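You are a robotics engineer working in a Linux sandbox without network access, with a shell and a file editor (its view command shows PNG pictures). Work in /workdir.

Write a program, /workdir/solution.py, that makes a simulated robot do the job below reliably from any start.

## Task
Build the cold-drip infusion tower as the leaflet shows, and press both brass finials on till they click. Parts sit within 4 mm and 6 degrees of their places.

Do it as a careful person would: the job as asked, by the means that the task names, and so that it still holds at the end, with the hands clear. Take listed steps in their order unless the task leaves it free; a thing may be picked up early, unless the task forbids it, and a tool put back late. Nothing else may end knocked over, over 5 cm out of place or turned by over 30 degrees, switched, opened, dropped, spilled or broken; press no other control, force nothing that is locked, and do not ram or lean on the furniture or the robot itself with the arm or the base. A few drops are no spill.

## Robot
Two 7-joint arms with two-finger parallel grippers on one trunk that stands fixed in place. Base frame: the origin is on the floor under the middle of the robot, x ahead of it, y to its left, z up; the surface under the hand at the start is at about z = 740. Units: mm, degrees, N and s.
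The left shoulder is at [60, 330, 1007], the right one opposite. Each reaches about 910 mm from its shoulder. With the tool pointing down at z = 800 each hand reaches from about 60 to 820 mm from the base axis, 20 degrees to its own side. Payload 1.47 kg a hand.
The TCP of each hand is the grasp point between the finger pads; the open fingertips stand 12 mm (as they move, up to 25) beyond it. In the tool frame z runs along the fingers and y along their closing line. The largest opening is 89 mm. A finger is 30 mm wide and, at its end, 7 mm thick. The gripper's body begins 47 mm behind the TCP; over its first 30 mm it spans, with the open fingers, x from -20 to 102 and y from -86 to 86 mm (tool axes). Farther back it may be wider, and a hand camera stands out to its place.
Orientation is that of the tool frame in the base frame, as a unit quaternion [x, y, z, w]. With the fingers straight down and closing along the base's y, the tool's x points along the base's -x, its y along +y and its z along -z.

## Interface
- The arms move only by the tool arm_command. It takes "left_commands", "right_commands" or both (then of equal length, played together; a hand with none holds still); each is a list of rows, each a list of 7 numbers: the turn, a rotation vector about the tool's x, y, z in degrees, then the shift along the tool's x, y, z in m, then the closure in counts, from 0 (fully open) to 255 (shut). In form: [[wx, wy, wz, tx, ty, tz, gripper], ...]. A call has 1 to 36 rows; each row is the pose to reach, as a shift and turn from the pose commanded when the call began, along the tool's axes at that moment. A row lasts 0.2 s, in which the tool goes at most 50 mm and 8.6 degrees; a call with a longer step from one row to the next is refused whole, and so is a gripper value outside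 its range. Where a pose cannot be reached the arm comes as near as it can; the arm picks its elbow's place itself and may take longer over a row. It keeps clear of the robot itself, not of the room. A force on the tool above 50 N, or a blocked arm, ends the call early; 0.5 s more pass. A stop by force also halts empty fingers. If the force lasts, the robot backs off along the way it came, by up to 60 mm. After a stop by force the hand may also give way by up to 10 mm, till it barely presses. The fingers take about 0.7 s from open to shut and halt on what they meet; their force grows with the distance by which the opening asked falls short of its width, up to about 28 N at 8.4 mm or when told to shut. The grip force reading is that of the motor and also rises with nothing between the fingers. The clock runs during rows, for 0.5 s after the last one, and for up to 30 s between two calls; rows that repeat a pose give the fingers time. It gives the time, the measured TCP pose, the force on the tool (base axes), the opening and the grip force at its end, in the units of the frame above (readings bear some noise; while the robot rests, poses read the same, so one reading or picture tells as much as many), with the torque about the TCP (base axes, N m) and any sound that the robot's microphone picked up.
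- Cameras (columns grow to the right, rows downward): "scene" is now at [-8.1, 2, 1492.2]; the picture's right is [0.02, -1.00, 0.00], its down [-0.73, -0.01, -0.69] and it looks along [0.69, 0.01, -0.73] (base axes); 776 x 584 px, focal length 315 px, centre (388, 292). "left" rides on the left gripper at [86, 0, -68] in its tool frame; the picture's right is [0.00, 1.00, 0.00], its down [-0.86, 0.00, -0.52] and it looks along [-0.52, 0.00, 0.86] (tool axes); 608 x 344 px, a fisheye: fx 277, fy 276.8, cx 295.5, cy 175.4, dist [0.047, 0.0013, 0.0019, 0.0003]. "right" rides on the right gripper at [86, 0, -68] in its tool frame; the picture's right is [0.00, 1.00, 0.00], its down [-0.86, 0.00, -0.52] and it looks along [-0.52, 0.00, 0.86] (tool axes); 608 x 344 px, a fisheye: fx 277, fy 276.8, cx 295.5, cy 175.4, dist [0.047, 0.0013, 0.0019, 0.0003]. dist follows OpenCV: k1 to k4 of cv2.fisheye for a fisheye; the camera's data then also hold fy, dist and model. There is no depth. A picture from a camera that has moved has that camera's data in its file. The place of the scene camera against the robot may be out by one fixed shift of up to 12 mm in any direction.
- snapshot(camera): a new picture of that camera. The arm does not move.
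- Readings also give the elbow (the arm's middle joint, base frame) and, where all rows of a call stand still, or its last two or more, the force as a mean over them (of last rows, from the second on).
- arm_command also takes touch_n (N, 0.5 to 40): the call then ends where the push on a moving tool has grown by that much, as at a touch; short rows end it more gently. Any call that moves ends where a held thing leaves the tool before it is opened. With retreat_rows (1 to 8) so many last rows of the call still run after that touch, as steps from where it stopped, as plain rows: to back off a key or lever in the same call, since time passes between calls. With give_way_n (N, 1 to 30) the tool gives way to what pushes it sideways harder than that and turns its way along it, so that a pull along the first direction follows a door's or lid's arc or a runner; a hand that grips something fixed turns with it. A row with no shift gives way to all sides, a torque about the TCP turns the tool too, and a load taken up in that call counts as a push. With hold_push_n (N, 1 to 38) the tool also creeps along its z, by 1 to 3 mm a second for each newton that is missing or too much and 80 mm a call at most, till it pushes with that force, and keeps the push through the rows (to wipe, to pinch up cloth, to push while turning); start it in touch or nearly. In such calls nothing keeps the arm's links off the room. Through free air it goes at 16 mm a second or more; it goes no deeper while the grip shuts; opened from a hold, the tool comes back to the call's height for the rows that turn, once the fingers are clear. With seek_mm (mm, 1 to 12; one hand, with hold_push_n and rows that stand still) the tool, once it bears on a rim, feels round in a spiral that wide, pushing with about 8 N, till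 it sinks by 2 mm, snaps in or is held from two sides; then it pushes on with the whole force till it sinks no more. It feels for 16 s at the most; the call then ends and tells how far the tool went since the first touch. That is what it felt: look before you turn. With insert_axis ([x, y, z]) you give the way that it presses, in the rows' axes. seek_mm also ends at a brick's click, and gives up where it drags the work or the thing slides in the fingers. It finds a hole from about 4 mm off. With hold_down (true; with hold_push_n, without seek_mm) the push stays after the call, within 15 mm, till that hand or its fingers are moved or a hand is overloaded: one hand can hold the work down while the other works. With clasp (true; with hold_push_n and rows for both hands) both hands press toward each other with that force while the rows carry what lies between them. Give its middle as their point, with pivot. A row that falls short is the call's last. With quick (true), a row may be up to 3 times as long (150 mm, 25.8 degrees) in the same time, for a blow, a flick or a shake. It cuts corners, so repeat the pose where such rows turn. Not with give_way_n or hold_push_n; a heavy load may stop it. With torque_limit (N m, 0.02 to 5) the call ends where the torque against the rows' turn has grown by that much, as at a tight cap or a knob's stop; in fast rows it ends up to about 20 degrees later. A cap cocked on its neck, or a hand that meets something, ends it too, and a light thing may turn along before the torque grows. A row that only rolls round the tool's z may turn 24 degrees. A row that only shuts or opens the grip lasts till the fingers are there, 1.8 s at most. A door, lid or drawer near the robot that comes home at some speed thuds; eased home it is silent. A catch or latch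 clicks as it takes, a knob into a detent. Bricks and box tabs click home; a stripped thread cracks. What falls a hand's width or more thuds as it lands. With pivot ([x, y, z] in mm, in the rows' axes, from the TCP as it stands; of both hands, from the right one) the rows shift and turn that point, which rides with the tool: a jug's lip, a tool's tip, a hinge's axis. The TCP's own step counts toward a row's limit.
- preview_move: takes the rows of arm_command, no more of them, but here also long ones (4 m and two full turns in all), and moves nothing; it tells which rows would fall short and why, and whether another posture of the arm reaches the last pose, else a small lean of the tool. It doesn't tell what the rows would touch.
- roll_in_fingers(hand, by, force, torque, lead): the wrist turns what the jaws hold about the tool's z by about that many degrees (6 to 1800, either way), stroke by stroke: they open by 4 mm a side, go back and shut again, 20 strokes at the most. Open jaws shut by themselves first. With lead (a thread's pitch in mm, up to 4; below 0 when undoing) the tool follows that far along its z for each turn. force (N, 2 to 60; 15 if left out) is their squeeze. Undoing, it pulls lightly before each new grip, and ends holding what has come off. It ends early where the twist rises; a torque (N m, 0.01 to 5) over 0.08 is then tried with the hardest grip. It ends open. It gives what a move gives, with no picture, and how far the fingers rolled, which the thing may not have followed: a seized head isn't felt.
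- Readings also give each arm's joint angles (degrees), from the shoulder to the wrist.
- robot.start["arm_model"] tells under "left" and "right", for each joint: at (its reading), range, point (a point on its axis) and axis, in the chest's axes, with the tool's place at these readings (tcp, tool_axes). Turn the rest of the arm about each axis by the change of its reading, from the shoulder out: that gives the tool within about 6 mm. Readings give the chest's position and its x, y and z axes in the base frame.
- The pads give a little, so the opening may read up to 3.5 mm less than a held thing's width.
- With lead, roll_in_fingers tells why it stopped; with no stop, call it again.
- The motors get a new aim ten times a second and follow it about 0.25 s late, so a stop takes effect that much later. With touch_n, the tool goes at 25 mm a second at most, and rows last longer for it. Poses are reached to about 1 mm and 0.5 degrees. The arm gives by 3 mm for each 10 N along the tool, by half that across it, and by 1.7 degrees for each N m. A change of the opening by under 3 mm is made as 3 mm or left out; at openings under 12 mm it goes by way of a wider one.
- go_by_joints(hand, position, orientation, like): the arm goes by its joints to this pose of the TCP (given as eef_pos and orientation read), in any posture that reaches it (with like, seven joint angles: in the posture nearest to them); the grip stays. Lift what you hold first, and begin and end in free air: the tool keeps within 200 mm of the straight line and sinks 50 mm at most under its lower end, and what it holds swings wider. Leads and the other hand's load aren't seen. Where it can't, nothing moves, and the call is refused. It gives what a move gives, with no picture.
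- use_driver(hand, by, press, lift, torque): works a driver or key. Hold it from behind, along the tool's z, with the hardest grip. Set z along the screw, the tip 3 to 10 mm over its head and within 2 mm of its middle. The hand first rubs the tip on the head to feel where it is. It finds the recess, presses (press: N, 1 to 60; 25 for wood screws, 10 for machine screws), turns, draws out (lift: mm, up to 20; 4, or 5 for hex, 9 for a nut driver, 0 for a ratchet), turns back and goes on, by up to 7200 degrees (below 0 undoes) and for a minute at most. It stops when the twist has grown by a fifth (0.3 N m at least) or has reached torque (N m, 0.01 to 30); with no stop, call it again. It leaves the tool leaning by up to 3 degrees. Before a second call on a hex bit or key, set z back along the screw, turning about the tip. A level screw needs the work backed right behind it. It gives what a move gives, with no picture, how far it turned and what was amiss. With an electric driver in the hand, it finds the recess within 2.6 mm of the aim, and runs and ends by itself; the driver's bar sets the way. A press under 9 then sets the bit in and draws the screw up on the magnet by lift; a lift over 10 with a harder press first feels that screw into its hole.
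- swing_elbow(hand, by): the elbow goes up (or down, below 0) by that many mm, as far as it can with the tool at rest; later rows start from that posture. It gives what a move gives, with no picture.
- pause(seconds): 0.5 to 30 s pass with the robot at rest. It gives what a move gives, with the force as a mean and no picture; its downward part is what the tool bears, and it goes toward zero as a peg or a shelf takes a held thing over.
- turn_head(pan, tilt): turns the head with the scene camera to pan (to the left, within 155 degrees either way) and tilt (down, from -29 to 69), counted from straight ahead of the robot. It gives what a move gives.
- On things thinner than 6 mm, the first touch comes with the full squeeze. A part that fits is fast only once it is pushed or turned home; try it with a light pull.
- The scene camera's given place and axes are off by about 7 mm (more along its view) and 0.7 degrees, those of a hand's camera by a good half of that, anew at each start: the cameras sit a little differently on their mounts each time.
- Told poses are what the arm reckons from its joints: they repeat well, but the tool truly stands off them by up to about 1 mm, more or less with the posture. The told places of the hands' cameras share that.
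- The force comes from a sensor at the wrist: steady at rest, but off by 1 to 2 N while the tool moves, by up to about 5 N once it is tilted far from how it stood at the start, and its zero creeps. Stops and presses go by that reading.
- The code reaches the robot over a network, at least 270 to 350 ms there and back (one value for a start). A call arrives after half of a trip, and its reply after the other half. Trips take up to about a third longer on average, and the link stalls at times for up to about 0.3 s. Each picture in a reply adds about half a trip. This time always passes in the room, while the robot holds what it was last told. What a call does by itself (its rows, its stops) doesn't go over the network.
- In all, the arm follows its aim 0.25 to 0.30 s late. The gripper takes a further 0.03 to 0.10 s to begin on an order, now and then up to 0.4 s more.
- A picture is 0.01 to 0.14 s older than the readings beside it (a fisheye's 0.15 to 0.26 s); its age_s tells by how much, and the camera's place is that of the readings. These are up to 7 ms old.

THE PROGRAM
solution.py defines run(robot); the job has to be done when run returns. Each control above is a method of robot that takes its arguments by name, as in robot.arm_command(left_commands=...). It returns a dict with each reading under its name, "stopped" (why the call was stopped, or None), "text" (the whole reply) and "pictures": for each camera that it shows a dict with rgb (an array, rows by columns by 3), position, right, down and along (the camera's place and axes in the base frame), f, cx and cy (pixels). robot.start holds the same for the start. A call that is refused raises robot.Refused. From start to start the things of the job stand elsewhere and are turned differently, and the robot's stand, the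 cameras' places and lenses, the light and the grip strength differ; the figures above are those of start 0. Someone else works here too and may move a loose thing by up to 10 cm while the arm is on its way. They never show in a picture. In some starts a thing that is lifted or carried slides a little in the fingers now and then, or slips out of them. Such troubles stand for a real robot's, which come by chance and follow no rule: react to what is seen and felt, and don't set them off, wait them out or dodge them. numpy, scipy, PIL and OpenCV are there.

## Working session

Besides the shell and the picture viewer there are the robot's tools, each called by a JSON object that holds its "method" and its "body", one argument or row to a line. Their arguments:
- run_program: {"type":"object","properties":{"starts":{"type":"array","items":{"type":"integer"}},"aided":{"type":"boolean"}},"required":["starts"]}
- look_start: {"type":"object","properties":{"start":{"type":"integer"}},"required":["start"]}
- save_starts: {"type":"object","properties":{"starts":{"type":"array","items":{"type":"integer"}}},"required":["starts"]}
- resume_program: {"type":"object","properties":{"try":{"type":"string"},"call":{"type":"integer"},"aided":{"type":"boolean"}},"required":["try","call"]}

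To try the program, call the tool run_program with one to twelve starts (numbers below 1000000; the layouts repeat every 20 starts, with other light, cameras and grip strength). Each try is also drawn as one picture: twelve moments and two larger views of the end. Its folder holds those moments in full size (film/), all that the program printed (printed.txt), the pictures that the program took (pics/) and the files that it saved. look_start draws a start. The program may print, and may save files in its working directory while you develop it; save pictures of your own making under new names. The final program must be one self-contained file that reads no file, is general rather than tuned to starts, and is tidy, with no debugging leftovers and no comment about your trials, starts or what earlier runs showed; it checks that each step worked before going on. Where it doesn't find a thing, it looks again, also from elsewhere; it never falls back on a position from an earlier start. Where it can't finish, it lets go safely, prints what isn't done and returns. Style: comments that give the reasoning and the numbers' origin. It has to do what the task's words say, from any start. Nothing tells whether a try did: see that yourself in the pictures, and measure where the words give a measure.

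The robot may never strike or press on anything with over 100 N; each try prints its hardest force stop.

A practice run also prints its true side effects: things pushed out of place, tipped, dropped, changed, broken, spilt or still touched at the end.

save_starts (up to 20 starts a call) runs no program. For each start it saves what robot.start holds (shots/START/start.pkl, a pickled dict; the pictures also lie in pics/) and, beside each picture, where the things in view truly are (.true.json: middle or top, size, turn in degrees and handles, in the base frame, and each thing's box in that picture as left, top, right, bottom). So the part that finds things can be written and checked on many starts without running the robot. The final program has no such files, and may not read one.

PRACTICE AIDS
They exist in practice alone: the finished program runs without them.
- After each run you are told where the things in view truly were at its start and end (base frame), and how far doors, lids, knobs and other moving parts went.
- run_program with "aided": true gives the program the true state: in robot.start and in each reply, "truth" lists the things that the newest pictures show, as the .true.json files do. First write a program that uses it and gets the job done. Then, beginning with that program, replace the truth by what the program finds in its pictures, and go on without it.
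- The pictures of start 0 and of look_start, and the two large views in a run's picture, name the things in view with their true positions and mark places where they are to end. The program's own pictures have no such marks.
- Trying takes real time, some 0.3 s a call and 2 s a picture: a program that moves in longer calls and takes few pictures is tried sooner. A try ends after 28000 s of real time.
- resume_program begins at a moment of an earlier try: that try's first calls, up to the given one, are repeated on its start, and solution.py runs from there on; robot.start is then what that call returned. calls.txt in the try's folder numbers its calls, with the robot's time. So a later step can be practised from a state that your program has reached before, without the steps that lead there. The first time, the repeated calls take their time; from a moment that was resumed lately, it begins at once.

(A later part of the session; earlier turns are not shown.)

```bash
cd /workdir && cat src/a_base.py src/b_arm.py
```

```text
"""Builds the cold-drip infusion tower.

The hand cameras survey the table and are calibrated on the tower's base. Each
part is then found by its colours, measured by its edges, picked up with a grasp
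that suits both ends of its way, measured again in the fingers, set down by feel
and checked. Units: mm, degrees, N. Poses are 4x4 matrices in the base frame.
"""
import copy
import itertools
from collections import namedtuple

import cv2
import numpy as np
from scipy import ndimage
from scipy.sparse.csgraph import dijkstra
from scipy.spatial import cKDTree
from scipy.spatial.transform import Rotation

TABLE = 740.0  # height of the work surface, from the task
X, Y, Z = np.eye(3)
SIDE = {"left": 1, "right": -1}  # sign of y on each hand's own side


class Trouble(Exception):
    """A step went wrong in a way that a new look and a new attempt may mend."""


# ------------------------------------------------------------------ geometry

def shift(vector):
    pose = np.eye(4)
    pose[:3, 3] = vector
    return pose


def turn(vector):
    """Rotation about the origin by a rotation vector in degrees."""
    pose = np.eye(4)
    pose[:3, :3] = cv2.Rodrigues(np.radians(np.asarray(vector, float)))[0]
    return pose


def apply(pose, points):
    """Points carried by a pose; a stack of poses gives a stack of point sets."""
    return points @ np.swapaxes(pose[..., :3, :3], -1, -2) + pose[..., None, :3, 3]


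def inverse(pose):
    return np.linalg.inv(pose)


def norm(vectors):
    return np.linalg.norm(vectors, axis=-1)


def unit(vectors):
    return vectors / np.maximum(norm(vectors), 1e-9)[..., None]


def angle(a, b):
    return np.degrees(np.arccos(np.clip(np.sum(unit(a) * unit(b), axis=-1), -1, 1)))


def difference(a, b):
    """Pose b as seen from pose a: rotation vector in degrees, and shift."""
    step = inverse(a) @ b
    return Rotation.from_matrix(step[..., :3, :3]).as_rotvec(degrees=True), step[..., :3, 3]


def tool_pose(position, yaw, tilt=0.0):
    """Fingers down with the camera towards `yaw`, their tips swung `tilt` to that side."""
    return shift(position) @ turn(yaw * Z) @ turn(-tilt * Y) @ turn(180 * X)


def thin_out(points, cell):
    """Indices of one point in each cube of the given size."""
    return np.unique(np.round(points / cell), axis=0, return_index=True)[1]


def upright_along(axis):
    """The least rotation that takes the z axis to the given direction."""
    return turn(unit(np.cross(Z, axis) + 1e-8 * X) * angle(Z, axis))


# ------------------------------------------------------------------ the arms

def fingertip(width):
    """How far the fingertips stand beyond the TCP.

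    The fingers swing on 55 mm links; this gives the task's 12 mm when they are
    open and about 25 mm when they are nearly shut.
    """
    return np.sqrt(55 ** 2 - (width / 2 - 9) ** 2) - 30


def hand_spheres(width):
    """Spheres (x, y, z, radius) in the tool frame that cover a hand at this opening."""
    tip, half = fingertip(width), width / 2
    # A finger is 30 wide, 7 thick at its end and 13.5 behind that; its links bulge 41 out.
    finger = [(x, half + 3.5, tip - 3.5, 4) for x in (-11.5, -4, 4, 11.5)]
    finger += [(x, half + 7, tip - back, 7) for x in (-9, 0, 9) for back in (14, 25, 36)]
    finger += [(x, half + out, tip - back, r) for x in (-6, 6) for out, back, r in ((14, 48, 14), (26, 64, 16))]
    finger += [(0, half / 2 + 26, -72, 22)]
    body = [(0, -22, -72, 25), (0, 0, -72, 25), (0, 22, -72, 25), (0, -12, -108, 39), (0, 12, -108, 39),
            (0, 0, -145, 45), (0, 0, -190, 50), (97, 0, -68, 31), (62, 0, -98, 24)]
    return np.array([(x, s * y, z, r) for x, y, z, r in finger for s in (1, -1)] + body)


class Arm:
    """One arm: its kinematics, from the robot's own model, and its movements."""

    # Joint bounds for planning. The third joint is held so that the elbow leans a little
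    # inwards, away from any wall. The others stay clear of their stops, and of the straight
    # elbow and wrist, where rows could only be followed by a swing of the elbow.
    LOW = np.array([-120, -75, 10, 38, -140, 8, -160])
    HIGH = np.array([120, 100, 10, 165, 140, 150, 160])

    def __init__(self, robot, name):
        self.robot, self.name = robot, name
        self.reading = robot.start
        self.closure = 0
        self.load = None  # the part in the fingers,
        self.hold, self.grip = None, None  # how it is held, and its pose in the tool frame
        self.pulled = None  # the way in which its weight pulled when it was lifted, in the tool frame
        self.clicks = 0  # how many have been heard during this arm's moves
        self.doubts = []  # postures at which something went wrong, to be shunned in the next attempt
        model = robot.start["arm_model"][name]
        chest = shift(robot.start["chest position"])
        chest[:3, :3] = np.transpose(robot.start["chest axes"])
        self.zero = np.array(model["at"], float)
        self.pivots = apply(chest, np.array(model["point"], float))
        self.axes = unit(np.array(model["axis"]) @ chest[:3, :3].T)
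        tool = shift(model["tcp"])
        tool[:3, :3] = Rotation.from_matrix(np.transpose(model["tool_axes"])).as_matrix()
        self.tool = chest @ tool

    def read(self, what):
        return np.array(self.reading[f"{self.name}_{what}"], float)

    @property
    def pose(self):
        pose = shift(self.read("eef_pos"))
        pose[:3, :3] = Rotation.from_quat(self.read("orientation")).as_matrix()
        return pose

    @property
    def joints(self):
        return self.read("joint angles")

    @property
    def width(self):
        return float(self.read("width"))

    def forward(self, joints):
        """Tool poses, and each joint's pivot and axis, for rows of joint angles."""
        angles = np.radians(np.atleast_2d(joints) - self.zero)
        chain = np.tile(np.eye(4), (len(angles), 1, 1))
        pivots, axes = [], []
        for pivot, axis, a in zip(self.pivots, self.axes, angles.T):
            pivots.append(chain[:, :3, :3] @ pivot + chain[:, :3, 3])
            axes.append(chain[:, :3, :3] @ axis)
            cross = np.zeros((4, 4))
            cross[:3, :3] = np.cross(np.eye(3), axis)
            cross[:3, 3] = np.cross(pivot, axis)
            chain = chain @ (np.eye(4) + np.sin(a)[:, None, None] * cross
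                             + (1 - np.cos(a))[:, None, None] * (cross @ cross))
        return chain @ self.tool, np.stack(pivots, 1), np.stack(axes, 1)

    def solve(self, poses, seeds=None):
        """Joint angles for a stack of tool poses, and which of them are reached."""
        if seeds is None:
            # Arm turned towards the wrist, and the hand rolled to its heading.
            wrist = poses[:, :3, 3] - 200 * poses[:, :3, 2] - self.pivots[0]
            azimuth = np.degrees(np.arctan2(wrist[:, 1], wrist[:, 0]))
            heading = np.degrees(np.arctan2(poses[:, 1, 0] + poses[:, 0, 1], poses[:, 0, 0] - poses[:, 1, 1]))
            sign = np.sign(self.axes[0, 2])
            seeds = np.tile([0.0, 5, 0, 105, 0, 70, 0], (len(poses), 1))
            seeds[:, 0] = sign * azimuth
            seeds[:, 6] = sign * ((azimuth - heading + 180) % 360 - 180)
        joints = np.clip(np.broadcast_to(seeds, (len(poses), 7)), self.LOW, self.HIGH)
        miss = np.full(len(poses), np.inf)
        for _ in range(40):
            busy = miss > 0.2
            if not busy.any():
                break
            tool, pivots, axes = self.forward(joints[busy])
            spin = Rotation.from_matrix(poses[busy, :3, :3] @ np.swapaxes(tool[:, :3, :3], 1, 2))
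            # A turn counts as the shift that it gives at the end of a 200 mm lever.
            error = np.hstack([poses[busy, :3, 3] - tool[:, :3, 3], 200 * spin.as_rotvec()])
            rates = np.concatenate([np.cross(axes, tool[:, None, :3, 3] - pivots), 200 * axes], 2)
            rates[:, 2] = 0
            damped = np.swapaxes(rates, 1, 2) @ rates + 60 * np.eye(6)
            step = np.degrees(rates @ np.linalg.solve(damped, error[..., None]))[..., 0]
            step *= 25 / np.maximum(abs(step).max(1, keepdims=True), 25)
            joints[busy] = np.clip(joints[busy] + step, self.LOW, self.HIGH)
            miss[busy] = norm(error)
        return joints, miss < 1

    def link_spheres(self, joints):
        """Centres and radii of spheres round the wrist, the forearm and the elbow.

        The joint housings stand out sideways, 115 mm at the elbow.
        """
        tool, pivots, _ = self.forward(joints)
        elbow, wrist = pivots[:, 3], pivots[:, 5]
        centres = [tool[:, :3, 3] - 240 * tool[:, :3, 2]]
        centres += [wrist + (elbow - wrist) * k for k in (0, 0.25, 0.5, 0.75, 1)]
        return np.stack(centres, 1), np.array([65.0, 75, 75, 85, 105, 120])

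    def take(self, reply, touch=False):
        """Keeps a call's readings, and returns whether it ended at a touch that was asked for."""
        self.reading = reply
        sounds = reply["text"].partition("heard")[2].partition("\n")[0]
        self.clicks += "snap" in sounds or "click" in sounds
        if self.load and self.width < 3:
            name, self.load.pose, self.load = self.load.shape.name, None, None
            raise Trouble(f"the {name} has slipped out of the fingers")
        if reply["stopped"] and not touch:
            raise Trouble(f"the {self.name} arm was {reply['stopped']}")
        return bool(reply["stopped"])

    def command(self, poses, **options):
        """Sends tool poses as rows."""
        turns, shifts = difference(self.pose, np.array(poses))
        rows = [[*w, *(t / 1000), self.closure] for w, t in zip(turns.tolist(), shifts)]
        return self.take(self.robot.arm_command(**{f"{self.name}_commands": rows}, **options), "touch_n" in options)

    def line(self, goal, step=12.0, **options):
        """Moves straight to a pose, `step` mm a row, and lets the tool settle there."""
        start = self.pose
        spin, move = difference(start, goal)
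        count = int(min(33, np.ceil(max(norm(move) / step, norm(spin) / 5, 1e-6))))
        poses = [start @ shift(move * k) @ turn(spin * k) for k in np.arange(1, count + 1) / count]
        return self.command(poses + [goal], **options)

    def swing(self, joints, pose=None, splits=3):
        """Goes to a posture by the joints, each turning evenly from where it stands."""
        poses = self.forward(np.linspace(self.joints, joints, 20))[0]
        pose, points = poses[-1] if pose is None else pose, poses[:, :3, 3]
        # The robot refuses a move that bows out by 200 mm or dips by 50; its halves do less.
        bow = norm(np.cross(points - points[0], unit(points[-1] - points[0]))).max()
        dip = points[[0, -1], 2].min() - points[:, 2].min()
        halve = splits and (bow > 160 or dip > 35)
        try:
            if not halve:
                self.take(self.robot.go_by_joints(
                    hand=self.name, position=pose[:3, 3].tolist(), like=joints.tolist(),
                    orientation=Rotation.from_matrix(pose[:3, :3]).as_quat().tolist()))
        except self.robot.Refused as refusal:
            if not splits:
                raise Trouble(f"the {self.name} arm would not move: {refusal}") from None
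            halve = True
        if halve:
            self.swing((self.joints + joints) / 2, None, splits - 1)
            self.swing(joints, pose, splits - 1)
        if norm(self.pose[:3, 3] - pose[:3, 3]) > 10:
            raise Trouble(f"the {self.name} arm did not arrive")

    def set_width(self, width):
        """Opens or shuts the fingers; the 255 counts span the 89 mm evenly."""
        self.closure = int(np.clip(round((89 - width) / 89 * 255), 0, 255))
        self.command([self.pose] * 3)
```

```bash
cd /workdir && cat src/c_shapes.py src/d_view.py
```

```text
# ------------------------------------------------------------------ the parts' shapes
# Each shape is a few simple pieces round the z axis, with z = 0 at its foot. A piece
# tells what lies inside it, which edges it shows to an eye, and points on its skin.

def ring(radius, z, spacing):
    """Points on a circle round the z axis, and their tangents."""
    a = np.linspace(0, 2 * np.pi, max(8, int(2 * np.pi * radius / spacing)), endpoint=False)
    return (np.column_stack([radius * np.cos(a), radius * np.sin(a), np.full(len(a), z)]),
            np.column_stack([-np.sin(a), np.cos(a), 0 * a]))


class Round:
    """A cylinder, cone or tube from height z0 to z1."""

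    def __init__(self, material, z0, z1, r0, r1=None, bore=0.0, rims=(0, 1)):
        self.material, self.bore, self.rims = material, bore, rims
        self.z, self.r = (z0, z1), (r0, r0 if r1 is None else r1)

    def depth(self, points):
        radius, z = np.hypot(points[..., 0], points[..., 1]), points[..., 2]
        depth = np.minimum(np.interp(z, self.z, self.r) - radius, np.minimum(z - self.z[0], self.z[1] - z))
        return np.minimum(depth, radius - self.bore) if self.bore else depth

    def edges(self, eye, spacing):
        edges, slope = [], (self.r[1] - self.r[0]) / (self.z[1] - self.z[0])
        for end, radius in [(end, r) for end in self.rims for r in (self.r[end], self.bore) if r]:
            points, tangents = ring(radius, self.z[end], spacing)
            # Of a rim that is seen through glass, only the near side shows.
            shown = np.sum((unit(points * [1, 1, 0]) - slope * Z) * (eye - points), axis=1) > 0
            shown |= self.material != "glass" or (eye[2] > self.z[end]) == end
            edges.append((points[shown], tangents[shown]))
        # The two lines along which the sight grazes the side.
        graze = (self.r[0] + slope * (eye[2] - self.z[0])) / max(np.hypot(eye[0], eye[1]), 1e-6)
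        if abs(graze) < 1:
            z = np.arange(self.z[0] + spacing / 2, self.z[1], spacing)
            for a in np.arctan2(eye[1], eye[0]) + np.arccos(graze) * np.array([1, -1]):
                out = np.array([np.cos(a), np.sin(a), 0])
                edges.append((np.outer(np.interp(z, self.z, self.r), out) + np.outer(z, Z),
                              np.tile(unit(slope * out + Z), (len(z), 1))))
        return edges

    def skin(self):
        heights = np.linspace(*self.z, int((self.z[1] - self.z[0]) / 4) + 2)
        rings = [(np.interp(z, self.z, self.r), z) for z in heights]
        if self.material != "glass":
            rings += [(r, z) for z, top in zip(self.z, self.r) for r in np.arange(top - 3, self.bore, -4)]
        return np.vstack([ring(r, z, 4)[0] for r, z in rings])


class Ball:
    def __init__(self, material, z, radius):
        self.material, self.centre, self.radius = material, z * Z, radius

    def depth(self, points):
        return self.radius - norm(points - self.centre)

    def edges(self, eye, spacing):
        sight = eye - self.centre
        ahead = self.radius ** 2 / norm(sight)
        points, tangents = ring(np.sqrt(max(self.radius ** 2 - ahead ** 2, 1)), ahead, spacing)
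        facing = upright_along(sight)[:3, :3]
        return [(points @ facing.T + self.centre, tangents @ facing.T)]

    def skin(self):
        return np.vstack([ring(self.radius * np.sin(a), self.radius * np.cos(a), 4)[0]
                          for a in np.linspace(0.2, np.pi - 0.2, 9)]) + self.centre


class Plate:
    """A flat piece; `inside` gives how far points (x, y) lie within its outline."""

    def __init__(self, material, thickness, inside, rims=(0, 1)):
        self.material, self.thickness, self.inside, self.rims = material, thickness, inside, rims
        grid = np.mgrid[-110.1:110:0.5, -70.1:70:0.5].reshape(2, -1).T
        near = grid[abs(inside(grid)) < 0.25]
        inward = np.column_stack([inside(near + d) - inside(near - d) for d in np.eye(2) / 100])
        self.outline = np.pad(near - unit(inward) * inside(near)[:, None], ((0, 0), (0, 1)))
        self.tangents = np.cross(Z, np.pad(unit(inward), ((0, 0), (0, 1))))

    def depth(self, points):
        return np.minimum(self.inside(points[..., :2]), np.minimum(points[..., 2], self.thickness - points[..., 2]))

    def edges(self, eye, spacing):
        some = thin_out(self.outline, spacing)
        return [(self.outline[some] + end * self.thickness * Z, self.tangents[some]) for end in self.rims]

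    def skin(self):
        face = np.mgrid[-110:110:4.0, -70:70:4.0, 0:1].reshape(3, -1).T
        face = face[self.inside(face[:, :2]) > 0]
        rim = self.outline[thin_out(self.outline, 4)]
        return np.vstack([face, face + self.thickness * Z] + [rim + z * Z for z in np.linspace(0, self.thickness, 4)])


POST_PITCH = 64.0  # from the tower's middle to each post


def slab(xy, length, width, corner):
    beyond = abs(xy) - [length / 2 - corner, width / 2 - corner]
    return corner - norm(np.maximum(beyond, 0)) - np.minimum(beyond.max(-1), 0)


def holes(xy, middle, post):
    return np.minimum(norm(xy) - middle, norm(abs(xy) - [POST_PITCH, 0]) - post)


class Shape:
    """`racked` is the foot's height in its holder; `tilts` are the ways it can lie on the table."""

    def __init__(self, name, pieces, tilts=(0,), racked=None):
        self.name, self.pieces, self.tilts, self.racked = name, pieces, tilts, racked
        skins = [piece.skin() for piece in pieces]
        self.skin = np.vstack(skins)
        self.materials = np.concatenate([[p.material] * len(s) for p, s in zip(pieces, skins)])
        self.height = self.skin[:, 2].max()
        self.centre = self.height / 2 * Z
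        self.size = norm(self.skin - self.centre).max()
        self.flat = isinstance(pieces[0], Plate)
        self.glassy = "glass" in self.materials
        box = np.mgrid[tuple(slice(low, high, 3.5) for low, high in zip(self.skin.min(0), self.skin.max(0)))]
        self.core = box.reshape(3, -1).T[self.depth(box.reshape(3, -1).T) > 1]

    def resting_poses(self, astray=False):
        """Each way it can rest, with its centre over the origin.

        A part that has gone astray leans on something, or lies on the base or a holder.
        """
        poses = [] if self.racked is None or astray else [shift((TABLE + self.racked) * Z)]
        ways = [(tilt, 28 * astray) for tilt in self.tilts]
        if astray:
            ways += [(tilt, 0) for tilt in ((10, 20, 35) if self.flat else range(15, 180, 15))]
        for tilt, floor in ways:
            pose = turn(tilt * Y) @ shift(-self.centre)
            pose = shift((TABLE + floor - apply(pose, self.skin)[:, 2].min()) * Z) @ pose
            # Headings lie so close that no end of it is more than about 8 mm out.
            span = 360 if tilt % 180 else 180 if self.flat else 1
            poses += [turn(yaw * Z) @ pose for yaw in range(0, span, 10 if self.size > 60 else 20)]
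        return poses

    def depth(self, points):
        return np.max([piece.depth(points) for piece in self.pieces], axis=0)

    def hides(self, points):
        """Which points lie inside an opaque piece."""
        inside = np.zeros(points.shape[:-1], bool)
        near = norm(points - self.centre) < self.size
        for piece in self.pieces:
            if piece.material != "glass":
                inside[near] |= piece.depth(points[near]) > 0.15
        return inside


def post_head(shoulder, top):
    """A post's upper end: the collar that carries a shelf, and the chamfered pin."""
    return [Round("dark", shoulder - 16, shoulder - 12, 9.2, 10.9, rims=()),
            Round("dark", shoulder - 12, shoulder, 10.8, rims=(1,)),
            Round("brass", shoulder, top - 1.5, 6), Round("brass", top - 1.5, top, 6, 4.7, rims=(1,))]


# The sizes were measured on the parts. Rims that show no clear edge are left out.
BASE = Shape("base", [
    Plate("red", 26, lambda xy: np.minimum(slab(xy, 190, 120, 12), holes(xy, 29.3, 6.3)), rims=(1,))])
SHELF = Shape("ring shelf", [
    Plate("red", 12, lambda xy: np.minimum(np.maximum(slab(xy, 159, 31, 15.5), 38 - norm(xy)), holes(xy, 27, 6.5)))])
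LONG_POST = Shape("long post", [
    Round("brass", 0, 16, 6, rims=()), Round("dark", 16, 28, 10.8, rims=(0,)), Round("dark", 28, 32, 10.6, 9, rims=()),
    Round("dark", 32, 122, 9, rims=()), *post_head(138, 165)], tilts=(90,), racked=10)
SHORT_POST = Shape("short post", [
    Round("brass", 0, 18, 10.9), Round("dark", 18, 21, 10.8, 9, rims=()), Round("dark", 21, 56, 9, rims=()),
    *post_head(72, 95)], tilts=(0, 90), racked=14)
FINIAL = Shape("finial", [
    Round("brass", 0, 0.5, 10.7, bore=6.5, rims=(0,)), Round("brass", 0.5, 13.5, 10.7, rims=(1,)),
    Ball("brass", 21.8, 11.45)], tilts=(0, 89))
FLASK = Shape("catch flask", [
    Round("glass", 0, 1, 27, 28.2, rims=()), Round("glass", 1, 37, 28.2, rims=(0,)),
    Round("glass", 5.7, 6.7, 25.2, rims=(0,)),  # its inner floor, the brightest edge in a shadow
    Round("glass", 37, 54, 28.2, 18.8, rims=()), Round("glass", 54, 62, 18.8, rims=()),
    Round("glass", 62, 65.7, 19, 20.7, rims=(1,))], tilts=(0, 90, 180))
CHAMBER = Shape("infusion chamber", [
    Round("glass", 0, 14, 3.5, 6, rims=()), Round("glass", 14, 96, 25.9, rims=(1,)),
    Round("brass", 72, 77, 30.5, bore=26)], tilts=(85, 98, 180), racked=20)
RESERVOIR = Shape("drip reservoir", [
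    Round("brass", 0, 25.5, 5.4, rims=(1,)), Round("glass", 25.5, 89.5, 25.8, rims=(1,)),
    Round("brass", 47.3, 52.6, 30.3, bore=25.8)], tilts=(0, 77, 98, 180))
FILTER = Shape("steel filter", [
    Round("steel", 0, 5, 22), Round("steel", 5, 73, 2.1, rims=()), Round("black", 73, 84.5, 6.8),
    Round("black", 84.5, 86, 6.8, 5.3, rims=())], tilts=(0, 100))
LID = Shape("wooden lid", [
    Round("red", 0, 7, 21.5), Round("red", 7, 12, 27.3), Round("dark", 12, 25.5, 7, 9.3, rims=()),
    Round("dark", 25.5, 27.3, 9.3, 8.4, rims=(1,))], tilts=(0, 140, 180))


class Thing:
    """A part and where it is believed to be; the pose is None while it is lost."""

    def __init__(self, shape, pose=None, astray=False):
        self.shape, self.pose, self.astray = shape, pose, astray

    @property
    def centre(self):
        return apply(self.pose, self.shape.centre)[0]

    @property
    def top(self):
        return apply(self.pose, self.shape.height * Z)[0]

    @property
    def skin(self):
        return apply(self.pose, self.shape.skin)

    def depth(self, points):
        return self.shape.depth(apply(inverse(self.pose), points))

    def overlaps(self, other):
        """Whether the two would have to share some room."""
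        return (norm(self.centre - other.centre) < self.shape.size + other.shape.size
                and any((a.depth(apply(b.pose, b.shape.core)) > 0).mean() > 0.04 for a, b in ((self, other), (other, self))))

    @property
    def lean(self):
        return angle(self.pose[:3, 2], Z)


# ------------------------------------------------------------------ pictures

class Camera:
    """What is learnt about one hand camera: how it truly sits, and its colour cast."""

    def __init__(self):
        self.correction = np.eye(4)
        self.cast = np.zeros(2)


class View:
    """One picture of a hand camera, with the hand's pose and opening at the time."""

    def __init__(self, picture, camera, tool, width):
        self.picture, self.camera, self.tool = picture, camera, tool
        self.told = shift(picture["position"])
        self.told[:3, :3] = Rotation.from_matrix(
            np.column_stack([picture["right"], picture["down"], picture["along"]])).as_matrix()
        self.rgb = cv2.GaussianBlur(picture["rgb"].astype(np.float32), (0, 0), 0.7)
        # Blind are the black corners outside the lens's circle, and the hand's own fingers.
        rows, columns = np.indices(self.rgb.shape[:2])
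        self.clear = (np.hypot(columns - picture["cx"], rows - picture["cy"]) < 1.14 * picture["f"]).astype(np.uint8)
        tip, half = fingertip(width), width / 2
        for side in (1, -1):
            for box in ([(-15, 15), (0, 7.5), (0, 44)], [(-15, 15), (0, 14), (7, 44)],
                        [(-15, 15), (2, 25), (36, 75)], [(-15, 15), (10, 43), (50, 85)]):
                corners = np.array([(x, side * (half + y), tip - z) for x, y, z in itertools.product(*box)])
                outline = cv2.convexHull(self.project(apply(tool, corners)).round().astype(np.int32))
                cv2.fillConvexPoly(self.clear, outline, 0)
        self.clear = cv2.erode(self.clear, np.ones((7, 7)), borderValue=0)

    @property
    def pose(self):
        return self.told @ self.camera.correction

    @property
    def eye(self):
        return self.pose[:3, 3]

    def project(self, points):
        """Pixel of each point, by OpenCV's fisheye model."""
        pose, lens = self.pose, self.picture
        x, y, z = np.moveaxis((points - pose[:3, 3]) @ pose[:3, :3], -1, 0)
        out = np.hypot(x, y) + 1e-9
        off = np.minimum(np.arctan2(out, z), 1.5)
        scale = off * np.polyval([*lens["dist"][::-1], 1], off * off) / out
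        return np.stack([lens["cx"] + lens["f"] * x * scale, lens["cy"] + lens["fy"] * y * scale], -1)

    @staticmethod
    def sample(image, pixels):
        """An image's values at pixels given as an array (rows, columns, 2); 0 outside."""
        return cv2.remap(image, pixels.astype(np.float32), None, cv2.INTER_LINEAR)

    def sees(self, points, things):
        """Which points are in the picture and hidden by none of these things."""
        seen = self.sample(self.clear, self.project(points)[None])[0] > 0
        for thing in things:
            start = apply(inverse(thing.pose), points)
            way = unit(apply(inverse(thing.pose), self.eye) - start)
            # Only the stretch of each line of sight that passes the thing is tried.
            along = np.sum((thing.shape.centre - start) * way, axis=1)
            size = thing.shape.size
            near = seen & (along > -size) & (norm(start + along[:, None] * way - thing.shape.centre) < size)
            steps = np.maximum(along[near, None] - size, 1) + np.arange(0, 2 * size, 2.5)
            seen[near] = ~thing.shape.hides(start[near, None] + steps[..., None] * way[near, None]).any(1)
        return seen

    def model_edges(self, thing, others):
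        """The thing's edges that this picture should show, in the thing's own frame."""
        eye = apply(inverse(thing.pose), self.eye)[0]
        spacing = 3 * norm(eye - thing.shape.centre) / self.picture["f"]  # three pixels
        edges = [edge for piece in thing.shape.pieces for edge in piece.edges(eye, spacing)]
        points, tangents = map(np.vstack, zip(*edges))
        seen = self.sees(apply(thing.pose, points), [thing, *others])
        return points[seen], tangents[seen]

    def find_edges(self, points, tangents, reach):
        """Looks across each model edge for the picture's edge, within about `reach` pixels.

        Returns the normals, the offsets along them, and weights from 0 to 1.
        """
        pixels = self.project(points)
        along = unit(self.project(points + tangents) - pixels)
        normals = along[:, ::-1] * [1, -1]
        steps = np.arange(-np.ceil(2.5 * reach + 1.5), 2.5 * reach + 2.5, 0.5)
        across = pixels[:, None] + steps[:, None] * normals[:, None]
        before, on, after = (self.sample(self.rgb, across + k * along[:, None]) for k in (-1, 0, 1))
        colour = (before + on + after) / 3
        # Contrast counts against the brightness there, so that shade makes no difference.
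        level = colour.mean((1, 2))[:, None] + 25
        change = norm(colour[:, 2:] - colour[:, :-2]) / level
        lengthwise = norm(after - before)[:, 2:-2] / 2 / level
        left, middle, right = change[:, :-2], change[:, 1:-1], change[:, 2:]
        offsets = steps[2:-2] + 0.25 * (right - left) / np.maximum(2 * middle - left - right, 1e-6)
        strength = np.clip((middle - 1.5 * lengthwise - 0.02) / 0.08, 0, 1) * (middle >= left) * (middle > right)
        weights = strength * np.exp(-0.5 * (offsets / reach) ** 2)
        best = np.arange(len(points)), weights.argmax(1)
        return normals, offsets[best] * (weights[best] > 0), weights[best]

    def evidence(self, thing, reach):
        """How many of a thing's edge points the picture shows, beyond the 0.3 that chance can give."""
        points, tangents = self.model_edges(thing, [])
        if not len(points):
            return 0.0
        points = apply(thing.pose, points)
        weights = self.find_edges(points, tangents @ thing.pose[:3, :3].T, reach)[2]
        # Edges that fall together count once.
        pixels = self.project(points)
        return np.sum((weights - 0.3) / cKDTree(pixels).query_ball_point(pixels, 2.2, return_length=True))

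    def rates(self, points, normals, frame):
        """Pixels that edges move along their normals as the points turn and shift in a frame."""
        pixels = self.project(points)
        push = np.column_stack([np.sum((self.project(points + axis / 10) - pixels) * normals, 1) * 10
                                for axis in frame[:3, :3].T])
        return np.hstack([np.cross(apply(inverse(frame), points), push) * np.pi / 180, push])


def twist(values):
    """The pose for three turns (degrees) and three shifts."""
    return shift(values[3:]) @ turn(values[:3])


def fit(thing, views, spread, others=(), frame=None, reach=5.0, calibrate=False):
    """Moves a thing till its edges lie on those in the pictures; returns the share that do.

    `spread` is how far it may be off to begin with: three turns and three shifts in
    `frame`, by default level axes at its centre. With `calibrate` the views' camera is
    corrected as well; the task puts its error at some 4 mm and 0.4 degrees.
    """
    frame = shift(thing.centre) if frame is None else frame
    local = inverse(frame) @ thing.pose
    camera = views[0].camera
    firmness = 1 / np.maximum([*spread, *([0.4] * 3 + [4] * 3 if calibrate else [])], 1e-3) ** 2
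    values = np.zeros(len(firmness))
    if calibrate:
        values[6:] = np.concatenate(difference(np.eye(4), camera.correction))
    schedule = [*np.geomspace(reach, 1, 7), 1, 1]
    for count, width in enumerate(schedule):
        if count % 3 == 0:
            edges = [view.model_edges(thing, others) for view in views]
        normal, pull, found = np.diag(firmness), -firmness * values, []
        for view, (points, tangents) in zip(views, edges):
            if not len(points):
                continue
            points = apply(thing.pose, points)
            normals, offsets, weights = view.find_edges(points, tangents @ thing.pose[:3, :3].T, width)
            rates = view.rates(points, normals, shift(frame[:3, :3] @ values[3:6]) @ frame)
            if calibrate:
                rates = np.hstack([rates, -view.rates(points, normals, view.pose)])
            normal += rates.T * weights @ rates
            pull += rates.T * weights @ offsets
            found.append(weights)
        if not found:
            return 0.0
        values += np.linalg.solve(normal, pull)
        thing.pose = frame @ twist(values[:6]) @ local
        if calibrate:
            camera.correction = twist(values[6:])
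    return np.concatenate(found).mean()
```

```bash
cd /workdir && cat src/e_find.py src/f_plan.py
```

```text
# ------------------------------------------------------------------ finding things

# Which of the maps in `material_maps` shows each material.
CHANNEL = {"red": 0, "brass": 1, "dark": 2, "black": 2, "glass": 3, "steel": 3}
CELL = 4.0  # mm between the places tried
LAYER = 6.0  # mm between the heights sampled
# Where parts can be: all that the two hands reach in front of the robot.
AREA = np.array([[200.0, -640], [940, 600]])


def ramp(values, low, high):
    return np.clip((values - low) / (high - low), 0, 1)


def tints(rgb):
    """Logarithms of red over green and green over blue, which shade hardly changes."""
    return -np.diff(np.log(rgb + 6), axis=-1)


def learn_cast(views):
    """The table is grey and fills most of the work area, so its median tint is the cast."""
    grid = np.mgrid[420:740:10, -350:350:10, TABLE:TABLE + 1].reshape(3, -1).T
    colours = [view.sample(view.rgb, view.project(grid)[None])[0][view.sees(grid, [])] for view in views]
    views[0].camera.cast = np.median(tints(np.vstack(colours)), axis=0)


def material_maps(view):
    """How much each pixel looks like red wood, brass, something dark, and glass or steel."""
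    warm, yellow = np.moveaxis(tints(view.rgb) - view.camera.cast, -1, 0)
    grey = 1 - ramp(np.hypot(warm, yellow), 0.08, 0.2)
    light = np.log(view.rgb.mean(2) + 6)
    light -= np.median(light[(grey > 0.5) & (view.clear > 0)])
    dark = ramp(-light, 0.45, 1.1)
    # Glass and steel are as grey as the table, but for their fine lines.
    lines = abs(cv2.GaussianBlur(light, (0, 0), 0.8) - cv2.GaussianBlur(light, (0, 0), 2.5))
    # Paper has such lines too, but is warmer; near coloured things the lines are theirs.
    plain = cv2.erode(grey * (1 - dark), np.ones((7, 7))) * ramp(-cv2.GaussianBlur(warm, (0, 0), 3), -0.035, -0.01)
    marks = cv2.GaussianBlur(ramp(lines, 0.008, 0.03) * plain, (0, 0), 1.5)
    return np.dstack([ramp(warm - 0.75 * yellow, 0.02, 0.1), ramp(yellow - warm, 0.03, 0.38), dark, marks]).astype(np.float32)


class Volume:
    """The materials that several pictures show, averaged at each point over an area."""

    def __init__(self, views, area=AREA):
        self.views, self.layers = views, {}
        self.maps = [material_maps(view) for view in views]
        self.grid = np.moveaxis(np.mgrid[area[0, 0]:area[1, 0]:CELL, area[0, 1]:area[1, 1]:CELL, 0:1], 0, -1)[:, :, 0]

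    def layer(self, z):
        if z not in self.layers:
            points, total, count = self.grid + z * Z, 0, 0.02
            for view, maps in zip(self.views, self.maps):
                pixels = view.project(points)
                # Nearer pictures show more, and count for more.
                weight = view.sample(view.clear, pixels) * (400 / norm(points - view.eye)) ** 2
                total, count = total + view.sample(maps, pixels) * weight[..., None], count + weight
            self.layers[z] = (total / count[..., None]).astype(np.float32)
        return self.layers[z]

    def match(self, shape, pose):
        """For each place: how much more of its materials lies within the shape than round it."""
        reach = CELL * np.ceil(shape.size / CELL + 5)
        cells = np.moveaxis(np.mgrid[-reach:reach + 1:CELL, -reach:reach + 1:CELL, 0:1], 0, -1)[:, :, 0]
        heights = np.arange(TABLE + LAYER / 2, apply(pose, shape.skin)[:, 2].max(), LAYER)
        local = apply(inverse(pose), cells + heights[:, None, None, None] * Z)
        scores = []
        pieces = [piece for piece in shape.pieces if piece.material != "glass"] or shape.pieces
        for channel in {CHANNEL[piece.material] for piece in pieces}:
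            depth = np.max([p.depth(local) for p in pieces if CHANNEL[p.material] == channel], axis=0)
            # Lines spread beyond the body that draws them.
            within = ramp(depth + (7 if channel == CHANNEL["glass"] else 0), -2, 1)
            if shape.racked and pose[2, 2] > 0.99 and pose[2, 3] == TABLE + shape.racked:
                within[heights < TABLE + 36] = 0  # hidden in its holder
            near, far = (ndimage.maximum_filter(within, (1, size, size)) for size in (3, 7))
            kernels = within / within.sum() - (far - near) / (far - near).sum()
            scores.append(sum(cv2.filter2D(self.layer(z)[..., channel], -1, kernel, borderType=cv2.BORDER_CONSTANT)
                              for z, kernel in zip(heights, kernels) if kernel.any()))
        return np.prod(np.maximum(scores, 0), axis=0) ** (1 / len(scores))

    def clearness(self, thing):
        """1, or less where the thing's glass should be but the pictures show wood or black."""
        glass = thing.skin[thing.shape.materials == "glass"]
        if not len(glass):
            return 1.0
        murk = [view.sample(maps, view.project(glass)[None])[0][view.sees(glass, [])][:, [0, 2]].max(1)
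                for view, maps in zip(self.views, self.maps)]
        return (1 - np.concatenate([*murk, [0]]).mean()) ** 2

    def candidates(self, shape, others, count, astray):
        """The best matches clear of other things, as (score, thing); some share a place."""
        peaks = []
        for pose in shape.resting_poses(astray):
            score = self.match(shape, pose)
            tops = np.argwhere((score == ndimage.maximum_filter(score, 7)) & (score > 0.05))
            tops = sorted(map(tuple, tops), key=lambda cell: -score[cell])[:count]
            peaks += [(score[cell], Thing(shape, shift(self.grid[cell]) @ pose, astray)) for cell in tops]
        chosen = []
        # Most things stand as they were laid out, so upright matches are tried first.
        for score, thing in sorted(peaks, key=lambda peak: -peak[0] * (1.5 if peak[1].lean < 20 else 1)):
            repeats = any(norm(thing.centre - other.centre) < 30 and angle(thing.pose[:3, 2], other.pose[:3, 2]) < 19
                          for _, other in chosen)
            if not repeats and not any(map(thing.overlaps, others)):
                chosen.append((score, thing))
                if len(chosen) == count:
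                    break
        return chosen


def resting_spread(thing):
    """How a thing at rest may be off from a rough pose: turns about x, y, z and shifts."""
    if thing.astray:
        return [8, 8, 10, 8, 8, 6]
    if thing.shape.flat:
        return [0, 0, 8, 8, 8, 0]
    return [0.3, 0.3, 0, 8, 8, 0] if thing.lean < 20 else [1, 1, 15, 8, 8, 0.3]


def search(shape, volume, others, count=16, astray=False):
    """Things of this shape that the pictures may show, as (belief, thing), best first."""
    found = []
    for colour, thing in volume.candidates(shape, others, count, astray):
        views = [view for view in volume.views if view.sees(thing.skin[::20], []).mean() > 0.5]
        views = sorted(views, key=lambda view: norm(view.eye - thing.centre))[:6]
        if views:
            # The ends of a long flat part may be far out, since colour tells its heading poorly.
            for reach in (10, 4) if shape.flat else (4,):
                edges = fit(thing, views, resting_spread(thing), others, reach=reach)
            thing.note = (colour, edges)  # dev
            likelihood = 0.65 if astray else 1 if thing.lean < 20 else 0.8
            found.append((np.sqrt(colour) * edges * volume.clearness(thing) * likelihood, thing))
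    return sorted(found, key=lambda pair: -pair[0])


CHANCE = 0.2  # the share of its edges that a part may seem to show where it is not


def plain(thing):
    """The share of its edges that a part shows at the least from close by; glass shows fewer."""
    return 0.33 if thing.shape.glassy else 0.45


def locate(part, view, others):
    """Measures a loose part from close by, and looks round for it if it is not there.

    Returns the share of its edges that were found.
    """
    def measured(thing):
        return fit(thing, [view], resting_spread(thing), others, reach=6), thing

    share, best = measured(Thing(part.shape, part.pose, part.astray))
    volume = Volume([view], part.centre[:2] + [[-150], [150]])  # things get moved by up to 100 mm
    for astray in (False, True):
        # Where the part shows plainly, only a better pose at that same place can replace it.
        rivals = [measured(thing) for _, thing in search(part.shape, volume, others, 8, astray)
                  if share < plain(part) or thing.overlaps(best)]
        share, best = max([(share, best), *((value - 0.08, thing) for value, thing in rivals)], key=lambda pair: pair[0])
        if share > plain(part) + 0.1:
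            break
    share, best = measured(best)
    part.pose, part.astray = best.pose, best.astray
    return share


def find_slide(part, view, pads, pulled):
    """Measures a held part, which can slide along the pads and swing between them.

    `pads` is the tool's frame, moved to where the part was gripped. One picture tells little
    along its sight, so only the ways that a part can go are tried: down, pushed up by what
    it meets, or along `pulled`, which in the tool's frame was down when it was lifted.
    """
    spread = np.array([0.5, 1.5, 1 if part.shape.flat else 0.3, 0.6, 0.5, 0.6])
    down = unit(-pads[2, :3] * [1, 0, 1])
    slides = [far * down for far in range(-8, 17, 2)]
    slides += [far * pulled for far in range(2, 17, 2) if angle(pulled, down) > 20]
    rivals = [(Thing(part.shape, pads @ shift(slide) @ turn(swing * Y) @ inverse(pads) @ part.pose), slide, swing)
              for swing in range(-24, 25, 6) for slide in slides]
    share = fit(part, [view], spread, frame=pads, reach=3)
    # Mostly it has not moved, so a rival has to win by more than the count's own scatter.
    best = view.evidence(part, 1) + 0.8 * np.sqrt(len(view.model_edges(part, [])[0]))
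    for rival, slide, swing in sorted(rivals, key=lambda rival: -view.evidence(rival[0], 2))[:4]:
        value = fit(rival, [view], spread * [1, 2, 1, 1.5, 1, 1.5], frame=pads @ shift(slide), reach=3)
        evidence = view.evidence(rival, 1) - 0.2 * (norm(slide) + abs(swing) / 3)
        if evidence > best:
            best, share, part.pose = evidence, value, rival.pose
    return share


def stereo(a, b):
    """Points on whatever stands on the table, from two pictures taken side by side."""
    across = unit(b.eye - a.eye)
    ahead = unit(a.pose[:3, 2] - across * (a.pose[:3, 2] @ across))
    # Both are redrawn so that a point shows in the same row: columns are angles along the baseline.
    step, disparities = 1 / a.picture["f"], 112
    pitch, sweep = np.mgrid[-1.1:1.1:step, -1.12 - disparities * step:1.12:step]
    rays = (np.sin(sweep)[..., None] * across + np.cos(sweep)[..., None]
            * (np.cos(pitch)[..., None] * ahead + np.sin(pitch)[..., None] * np.cross(ahead, across)))
    images, clear = [], []
    for view in (a, b):
        pixels = view.project(view.eye + rays)
        images.append(view.sample(np.log(view.rgb + 20), pixels))
        clear.append(view.sample(view.clear, pixels) > 0)
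    matcher = cv2.StereoSGBM_create(0, disparities, 5, 600, 2400, 1, 63, 20, 40, 1)
    disparity = matcher.compute(*(np.clip((image - 3) * 97, 0, 255).astype(np.uint8) for image in images)) / 16
    # Only sharp edges across the baseline are trusted: bare surfaces and shadows mislead.
    sharp = [norm(cv2.Sobel(image, cv2.CV_32F, 1, 0, scale=1 / 8)) > 0.07 for image in images]
    rows, columns = np.nonzero(clear[0] & sharp[0] & (disparity > 15))
    shifts = disparity[rows, columns]
    good = (clear[1] & sharp[1])[rows, (columns - shifts).round().astype(int)]
    ranges = norm(b.eye - a.eye) * np.cos(sweep[rows, columns] - shifts * step) / np.sin(shifts * step)
    points = (a.eye + rays[rows, columns] * ranges[:, None])[good]
    return points[(points[:, 2] > TABLE + 14) & (points[:, 2] < TABLE + 290) & (points[:, 0] > AREA[0, 0] + 40)]


def find_clutter(pairs, views, things):
    """Points that fill all else on the table, from its top down: holders, leaflets, bottles."""
    points = np.vstack([stereo(a, b) for a, b in pairs])
    points = points[thin_out(points, 3)]
    # The parts have shapes of their own, and must not leave a ghost when they are taken.
    points = points[np.all([thing.depth(points) < -14 for thing in things], axis=0)]
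    # A mismatch hangs in the air: from other sides, bare table shows in its place.
    seen, busy = 0, 0
    for view in views:
        contrast = cv2.morphologyEx(np.log(view.rgb + 20), cv2.MORPH_GRADIENT, np.ones((5, 5))).max(2)
        visible = view.sees(points, [])
        seen, busy = seen + visible, busy + visible * (view.sample(contrast, view.project(points)[None])[0] > 0.15)
    points = points[(busy >= 0.85 * seen) & (seen > 2)]
    points = points[cKDTree(points).query_ball_point(points, 15, return_length=True) >= 6]
    columns = points[:, None] - np.outer(range(0, 290, 8), Z)
    # Nothing stands on a part, so a point that hangs over one is a mismatch too.
    columns = columns[np.all([thing.depth(columns.reshape(-1, 3)).reshape(columns.shape[:2]).max(1) < 0
                              for thing in things], axis=0)]
    columns = columns[columns[..., 2] > TABLE]
    return columns[thin_out(columns, 8)]


def find_wall(views):
    """The y at which the grey table meets the wall on its left; far off if it doesn't."""
    strip = np.moveaxis(np.mgrid[480:800:10, 380:900:2, TABLE:TABLE + 1], 0, -1)[:, :, 0]
    colour = [np.where(view.sample(view.clear, view.project(strip)) > 0,
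                       np.sum(tints(view.sample(view.rgb, view.project(strip))) - view.camera.cast, -1), np.nan)
              for view in views]
    colour = np.ma.median(np.ma.masked_invalid(np.vstack(colour)), axis=0).filled(1)
    return strip[0, np.flatnonzero(ndimage.median_filter(colour, 15) < 0.1).max(initial=0), 1]


# ------------------------------------------------------------------ planning

ROOMY = 25.0  # clearance that a move through free air should have, and beyond which none is measured
BACK_OFF = 60.0  # how far behind a grasp, along the fingers, the hand stops to look


class Room:
    """All that one arm must keep clear of."""

    def __init__(self, arm, other, posture, points, wall):
        self.arm, self.wall, self.tree = arm, wall, cKDTree(points)
        self.other = self.bulk(other, posture)

    @staticmethod
    def bulk(arm, joints):
        """Centres and radii of the spheres of an arm's links, with a few for its whole hand."""
        centres, radii = arm.link_spheres(joints)
        hand = apply(arm.forward(joints)[0], np.array([[0, 0, -20.0], [40, 0, -90], [0, 0, -170]]))
        return np.concatenate([centres, hand], 1), np.append(radii, [70, 85, 60])

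    def gaps(self, centres, radii):
        """The least gap between each set of spheres and the things, or the wall."""
        gaps = np.minimum(self.wall - centres[..., 1] - radii, ROOMY)
        for group in (radii < 12, radii >= 12):
            if group.any():
                far = self.tree.query(centres[:, group], distance_upper_bound=radii[group].max() + ROOMY)[0]
                gaps[:, group] = np.minimum(gaps[:, group], far - radii[group])
        return gaps.min(1)

    def hand_gaps(self, poses, spheres):
        """Clearance at each tool pose. Only fingers may come close to the table."""
        centres, radii = apply(poses, spheres[:, :3]), spheres[:, 3]
        return np.minimum(self.gaps(centres, radii), (centres[..., 2] - radii - TABLE)[:, radii >= 12].min(1))

    def arm_gaps(self, joints):
        """Clearance of the links at each posture. The robot wants 30 mm more between its arms."""
        centres, radii = self.bulk(self.arm, joints)
        apart = norm(centres[:, :, None] - self.other[0]) - radii[:, None] - self.other[1] - 30
        centres, radii = self.arm.link_spheres(joints)
        return np.min([self.gaps(centres, radii), apart.min((1, 2)), (centres[..., 2] - radii - TABLE).min(1)], axis=0)

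    def stops(self, start, goal):
        """Postures that may serve as stops on the way between two."""
        arm, stops = self.arm, []
        # Each end and the middle, raised and drawn in towards the shoulder.
        moves = [(40, 0), (90, 0), (160, 0), (30, 70), (110, 90), (220, 60), (320, 80)]
        for joints in (start, (start + goal) / 2, goal):
            pose = arm.forward(joints)[0][0]
            inward = unit((arm.pivots[0] - pose[:3, 3]) * [1, 1, 0])
            stops += list(arm.solve(np.array([shift(up * Z + back * inward) @ pose for up, back in moves]), joints)[0])
        # The arm folded back or held high, where the wrist can turn freely.
        wrists = [start[4:], goal[4:], [0, 70, start[6]], [0, 70, goal[6]]]
        return np.array(stops + [[j1, j2, goal[2], j4, *wrist] for j1 in (start[0], goal[0])
                                 for j2, j4 in ((-40, 120), (-15, 80)) for wrist in wrists])

    def route(self, goal, spheres):
        """Postures that lead to the goal posture, with these spheres riding on the tool."""
        arm = self.arm

        def gaps(joints):
            tools = arm.forward(joints)[0]
            # The robot's own trunk and head reach to about x = 150.
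            free = (apply(tools, spheres[:, :3]) - spheres[:, 3:]).min(1) - [150, 0, TABLE]
            return np.min([self.hand_gaps(tools, spheres), self.arm_gaps(joints), *free.T[::2]], axis=0), tools[:, :3, 3]

        def shortfall(a, b):
            found, points = gaps(np.linspace(a, b, int(abs(a - b).max() / 1.5) + 3))
            # The ends may be tight, but the way has to open out from them.
            wanted = np.min(end_gaps - 2 + 0.2 * norm(points[:, None] - end_points), axis=1)
            return max(np.max(np.minimum(wanted, ROOMY - 5) - found), 0)

        end_gaps, end_points = gaps(np.array([arm.joints, goal]))
        stops = self.stops(arm.joints, goal)
        stops = np.vstack([arm.joints, goal, stops[gaps(stops)[0] > min(*end_gaps, 10)]])
        # A leg costs its largest turn, and 30 for the stop. It is checked only once the
        # cheapest way uses it; each millimetre of clearance that it lacks then costs 60 more.
        costs, lacks = abs(stops[:, None] - stops).max(2) + 30, {}
        while True:
            onward, way = dijkstra(costs, indices=1, return_predecessors=True)[1], [0]
            while way[-1] != 1:
                way.append(onward[way[-1]])
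            fresh = [leg for leg in itertools.pairwise(way) if leg not in lacks]
            if not fresh:
                break
            for a, b in fresh:
                lacks[a, b] = lacks[b, a] = shortfall(stops[a], stops[b])
                costs[a, b] = costs[b, a] = costs[a, b] + 60 * lacks[a, b]
        print("    route", arm.name, len(way) - 1, "short", [round(float(lacks[leg]), 1) for leg in itertools.pairwise(way)], "ends", end_gaps, "tried", len(lacks) // 2) if len(lacks) > 12 else 0  # dev
        if max(lacks[leg] for leg in itertools.pairwise(way)) > 10:
            raise Trouble(f"the {arm.name} arm has no clear way")
        return stops[way[1:]]


class Hold:
    """How a kind of part is held.

    The pads close on `width` at `height` above its foot, `depth` from the fingertips,
    and the fingers stay above `ledge`, where it is wider or sits in something.
    """

    def __init__(self, width, height, depth, ledge=-np.inf):
        self.width, self.height, self.depth, self.ledge = width, height, depth, ledge
        self.approach, self.release = min(width + 20, 89), min(width + 9, 89)

    def shallowness(self, grasp):
        """How much too near to the pads' edges the part is gripped; a slide would lose it."""
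        x, _, z = apply(inverse(grasp), self.height * Z)[0]
        return round(max(self.depth - (fingertip(self.width) - z), abs(x) - 5, 0), 1)

    def grasp(self, pose, yaw, tilt):
        """The tool's pose in the part's own frame, for a part that rests at `pose`."""
        tip, grasps = fingertip(self.width), []
        corners = np.array([[15, 0, tip], [-15, 0, tip]])
        # Leaning fingers reach lowest with one corner, so they may do better off their middle.
        for aside in (0, 4, -4, 8, -8):
            grasp = tool_pose(self.height * Z, yaw, tilt) @ shift([aside, 0, self.depth - tip])
            grasp = shift(max(self.ledge - apply(grasp, corners)[:, 2].min(), 0) * Z) @ grasp
            grasps.append(shift(max(TABLE + 1.5 - apply(pose @ grasp, corners)[:, 2].min(), 0) * pose[2, :3]) @ grasp)
        return min(grasps, key=self.shallowness)


HOLDS = {
    FLASK: Hold(56, 24, 12, 10), LONG_POST: Hold(22, 131, 18, 30), SHORT_POST: Hold(22, 62, 18, 20),
    SHELF: Hold(76, 6, 4, 2.5), CHAMBER: Hold(52, 88, 10, 78), FILTER: Hold(14, 83, 6, 77),
    FINIAL: Hold(23, 21.8, 10, 3), RESERVOIR: Hold(51, 72, 14, 55), LID: Hold(19, 23, 9, 14)}
# The usual place to hold is on the table once a part has been turned over.
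OVERTURNED = {FLASK: Hold(56, 20, 12), CHAMBER: Hold(52, 40, 14), RESERVOIR: Hold(61, 50, 14), LID: Hold(55, 9.5, 8, 7.5)}


def hold_for(thing):
    return {**HOLDS, **(OVERTURNED if thing.lean > 125 else {})}[thing.shape]


def grasp_angles(thing):
    """The (yaw, tilt) pairs, in the part's own frame, that are worth trying."""
    if thing.shape.flat:
        # Across the ring, no farther round than keeps the fingers off the shelf's arms.
        return [(end + yaw, tilt) for end in (0, 180) for yaw in (0, 15, -15, 30, -30) for tilt in (0, 15, 30, -15, -30)]
    if thing.lean < 20:
        angles = itertools.product(range(0, 360, 15), (0, 10, 20, 30, 42, -15, -30))
    elif thing.lean > 160:
        angles = itertools.product(range(0, 360, 15), (180, 165, 150, 135, 120, -165, -150, -135, -120))
    else:
        # A part that lies is taken with the jaws closing level and the hand leaning 60 degrees at most.
        down = np.degrees(np.arctan2(-thing.pose[2, 1], -thing.pose[2, 0]))
        angles = [(down + 90 - 90 * side, side * tilt) for side in (1, -1) for tilt in range(0, 181, 5)
                  if abs(tilt - thing.lean) < 61]
    # The camera looks at the pads 46 degrees off the fingers; along that line a finial's ball hides its socket.
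    return [(yaw, tilt) for yaw, tilt in angles if thing.shape is not FINIAL or abs(tilt - 46) > 21]


def strain(joints):
    """A cost for postures near the planning bounds, where corrections have little play."""
    margin = np.delete(np.minimum(joints - Arm.LOW, Arm.HIGH - joints), 2, axis=-1)
    return np.sum(np.maximum(20 - margin, 0) + 12 * np.maximum(6 - margin, 0), axis=-1)


def rate_moves(room, chains, width):
    """First postures and costs for chains of tool poses that are joined by straight moves.

    The cost is infinite for a chain that is out of reach or would touch something.
    """
    arm, spheres = room.arm, hand_spheres(width)
    joints, fine = arm.solve(chains[:, 0])
    postures, gaps = [joints], np.full(len(chains), ROOMY)
    for before, after in itertools.pairwise(np.swapaxes(chains, 0, 1)):
        joints = postures[-1].copy()
        if fine.any():
            joints[fine], reached = arm.solve(after[fine], joints[fine])
            fine[fine] = reached & (abs(joints - postures[-1])[fine].max(1) < 35)
        for share in (0, 0.25, 0.5, 0.75, 1) if fine.any() else ():
            gaps[fine] = np.minimum(gaps[fine], room.hand_gaps(before[fine] + share * (after - before)[fine], spheres))
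        postures.append(joints)
    for joints in postures if fine.any() else ():
        gaps[fine] = np.minimum(gaps[fine], room.arm_gaps(joints[fine]) - 5)
    cost = strain(np.array(postures)).max(0) + 300 / np.maximum(gaps, 2) + 200 * np.maximum(2 - gaps, 0)
    cost += 0.1 * abs(postures[0][:, [4, 6]]).sum(1)
    cost += sum(80 * (abs(postures[0] - doubt).max(1) < 20) for doubt in arm.doubts)
    return postures[0], np.where(fine & (gaps > 0), cost, np.inf)
```

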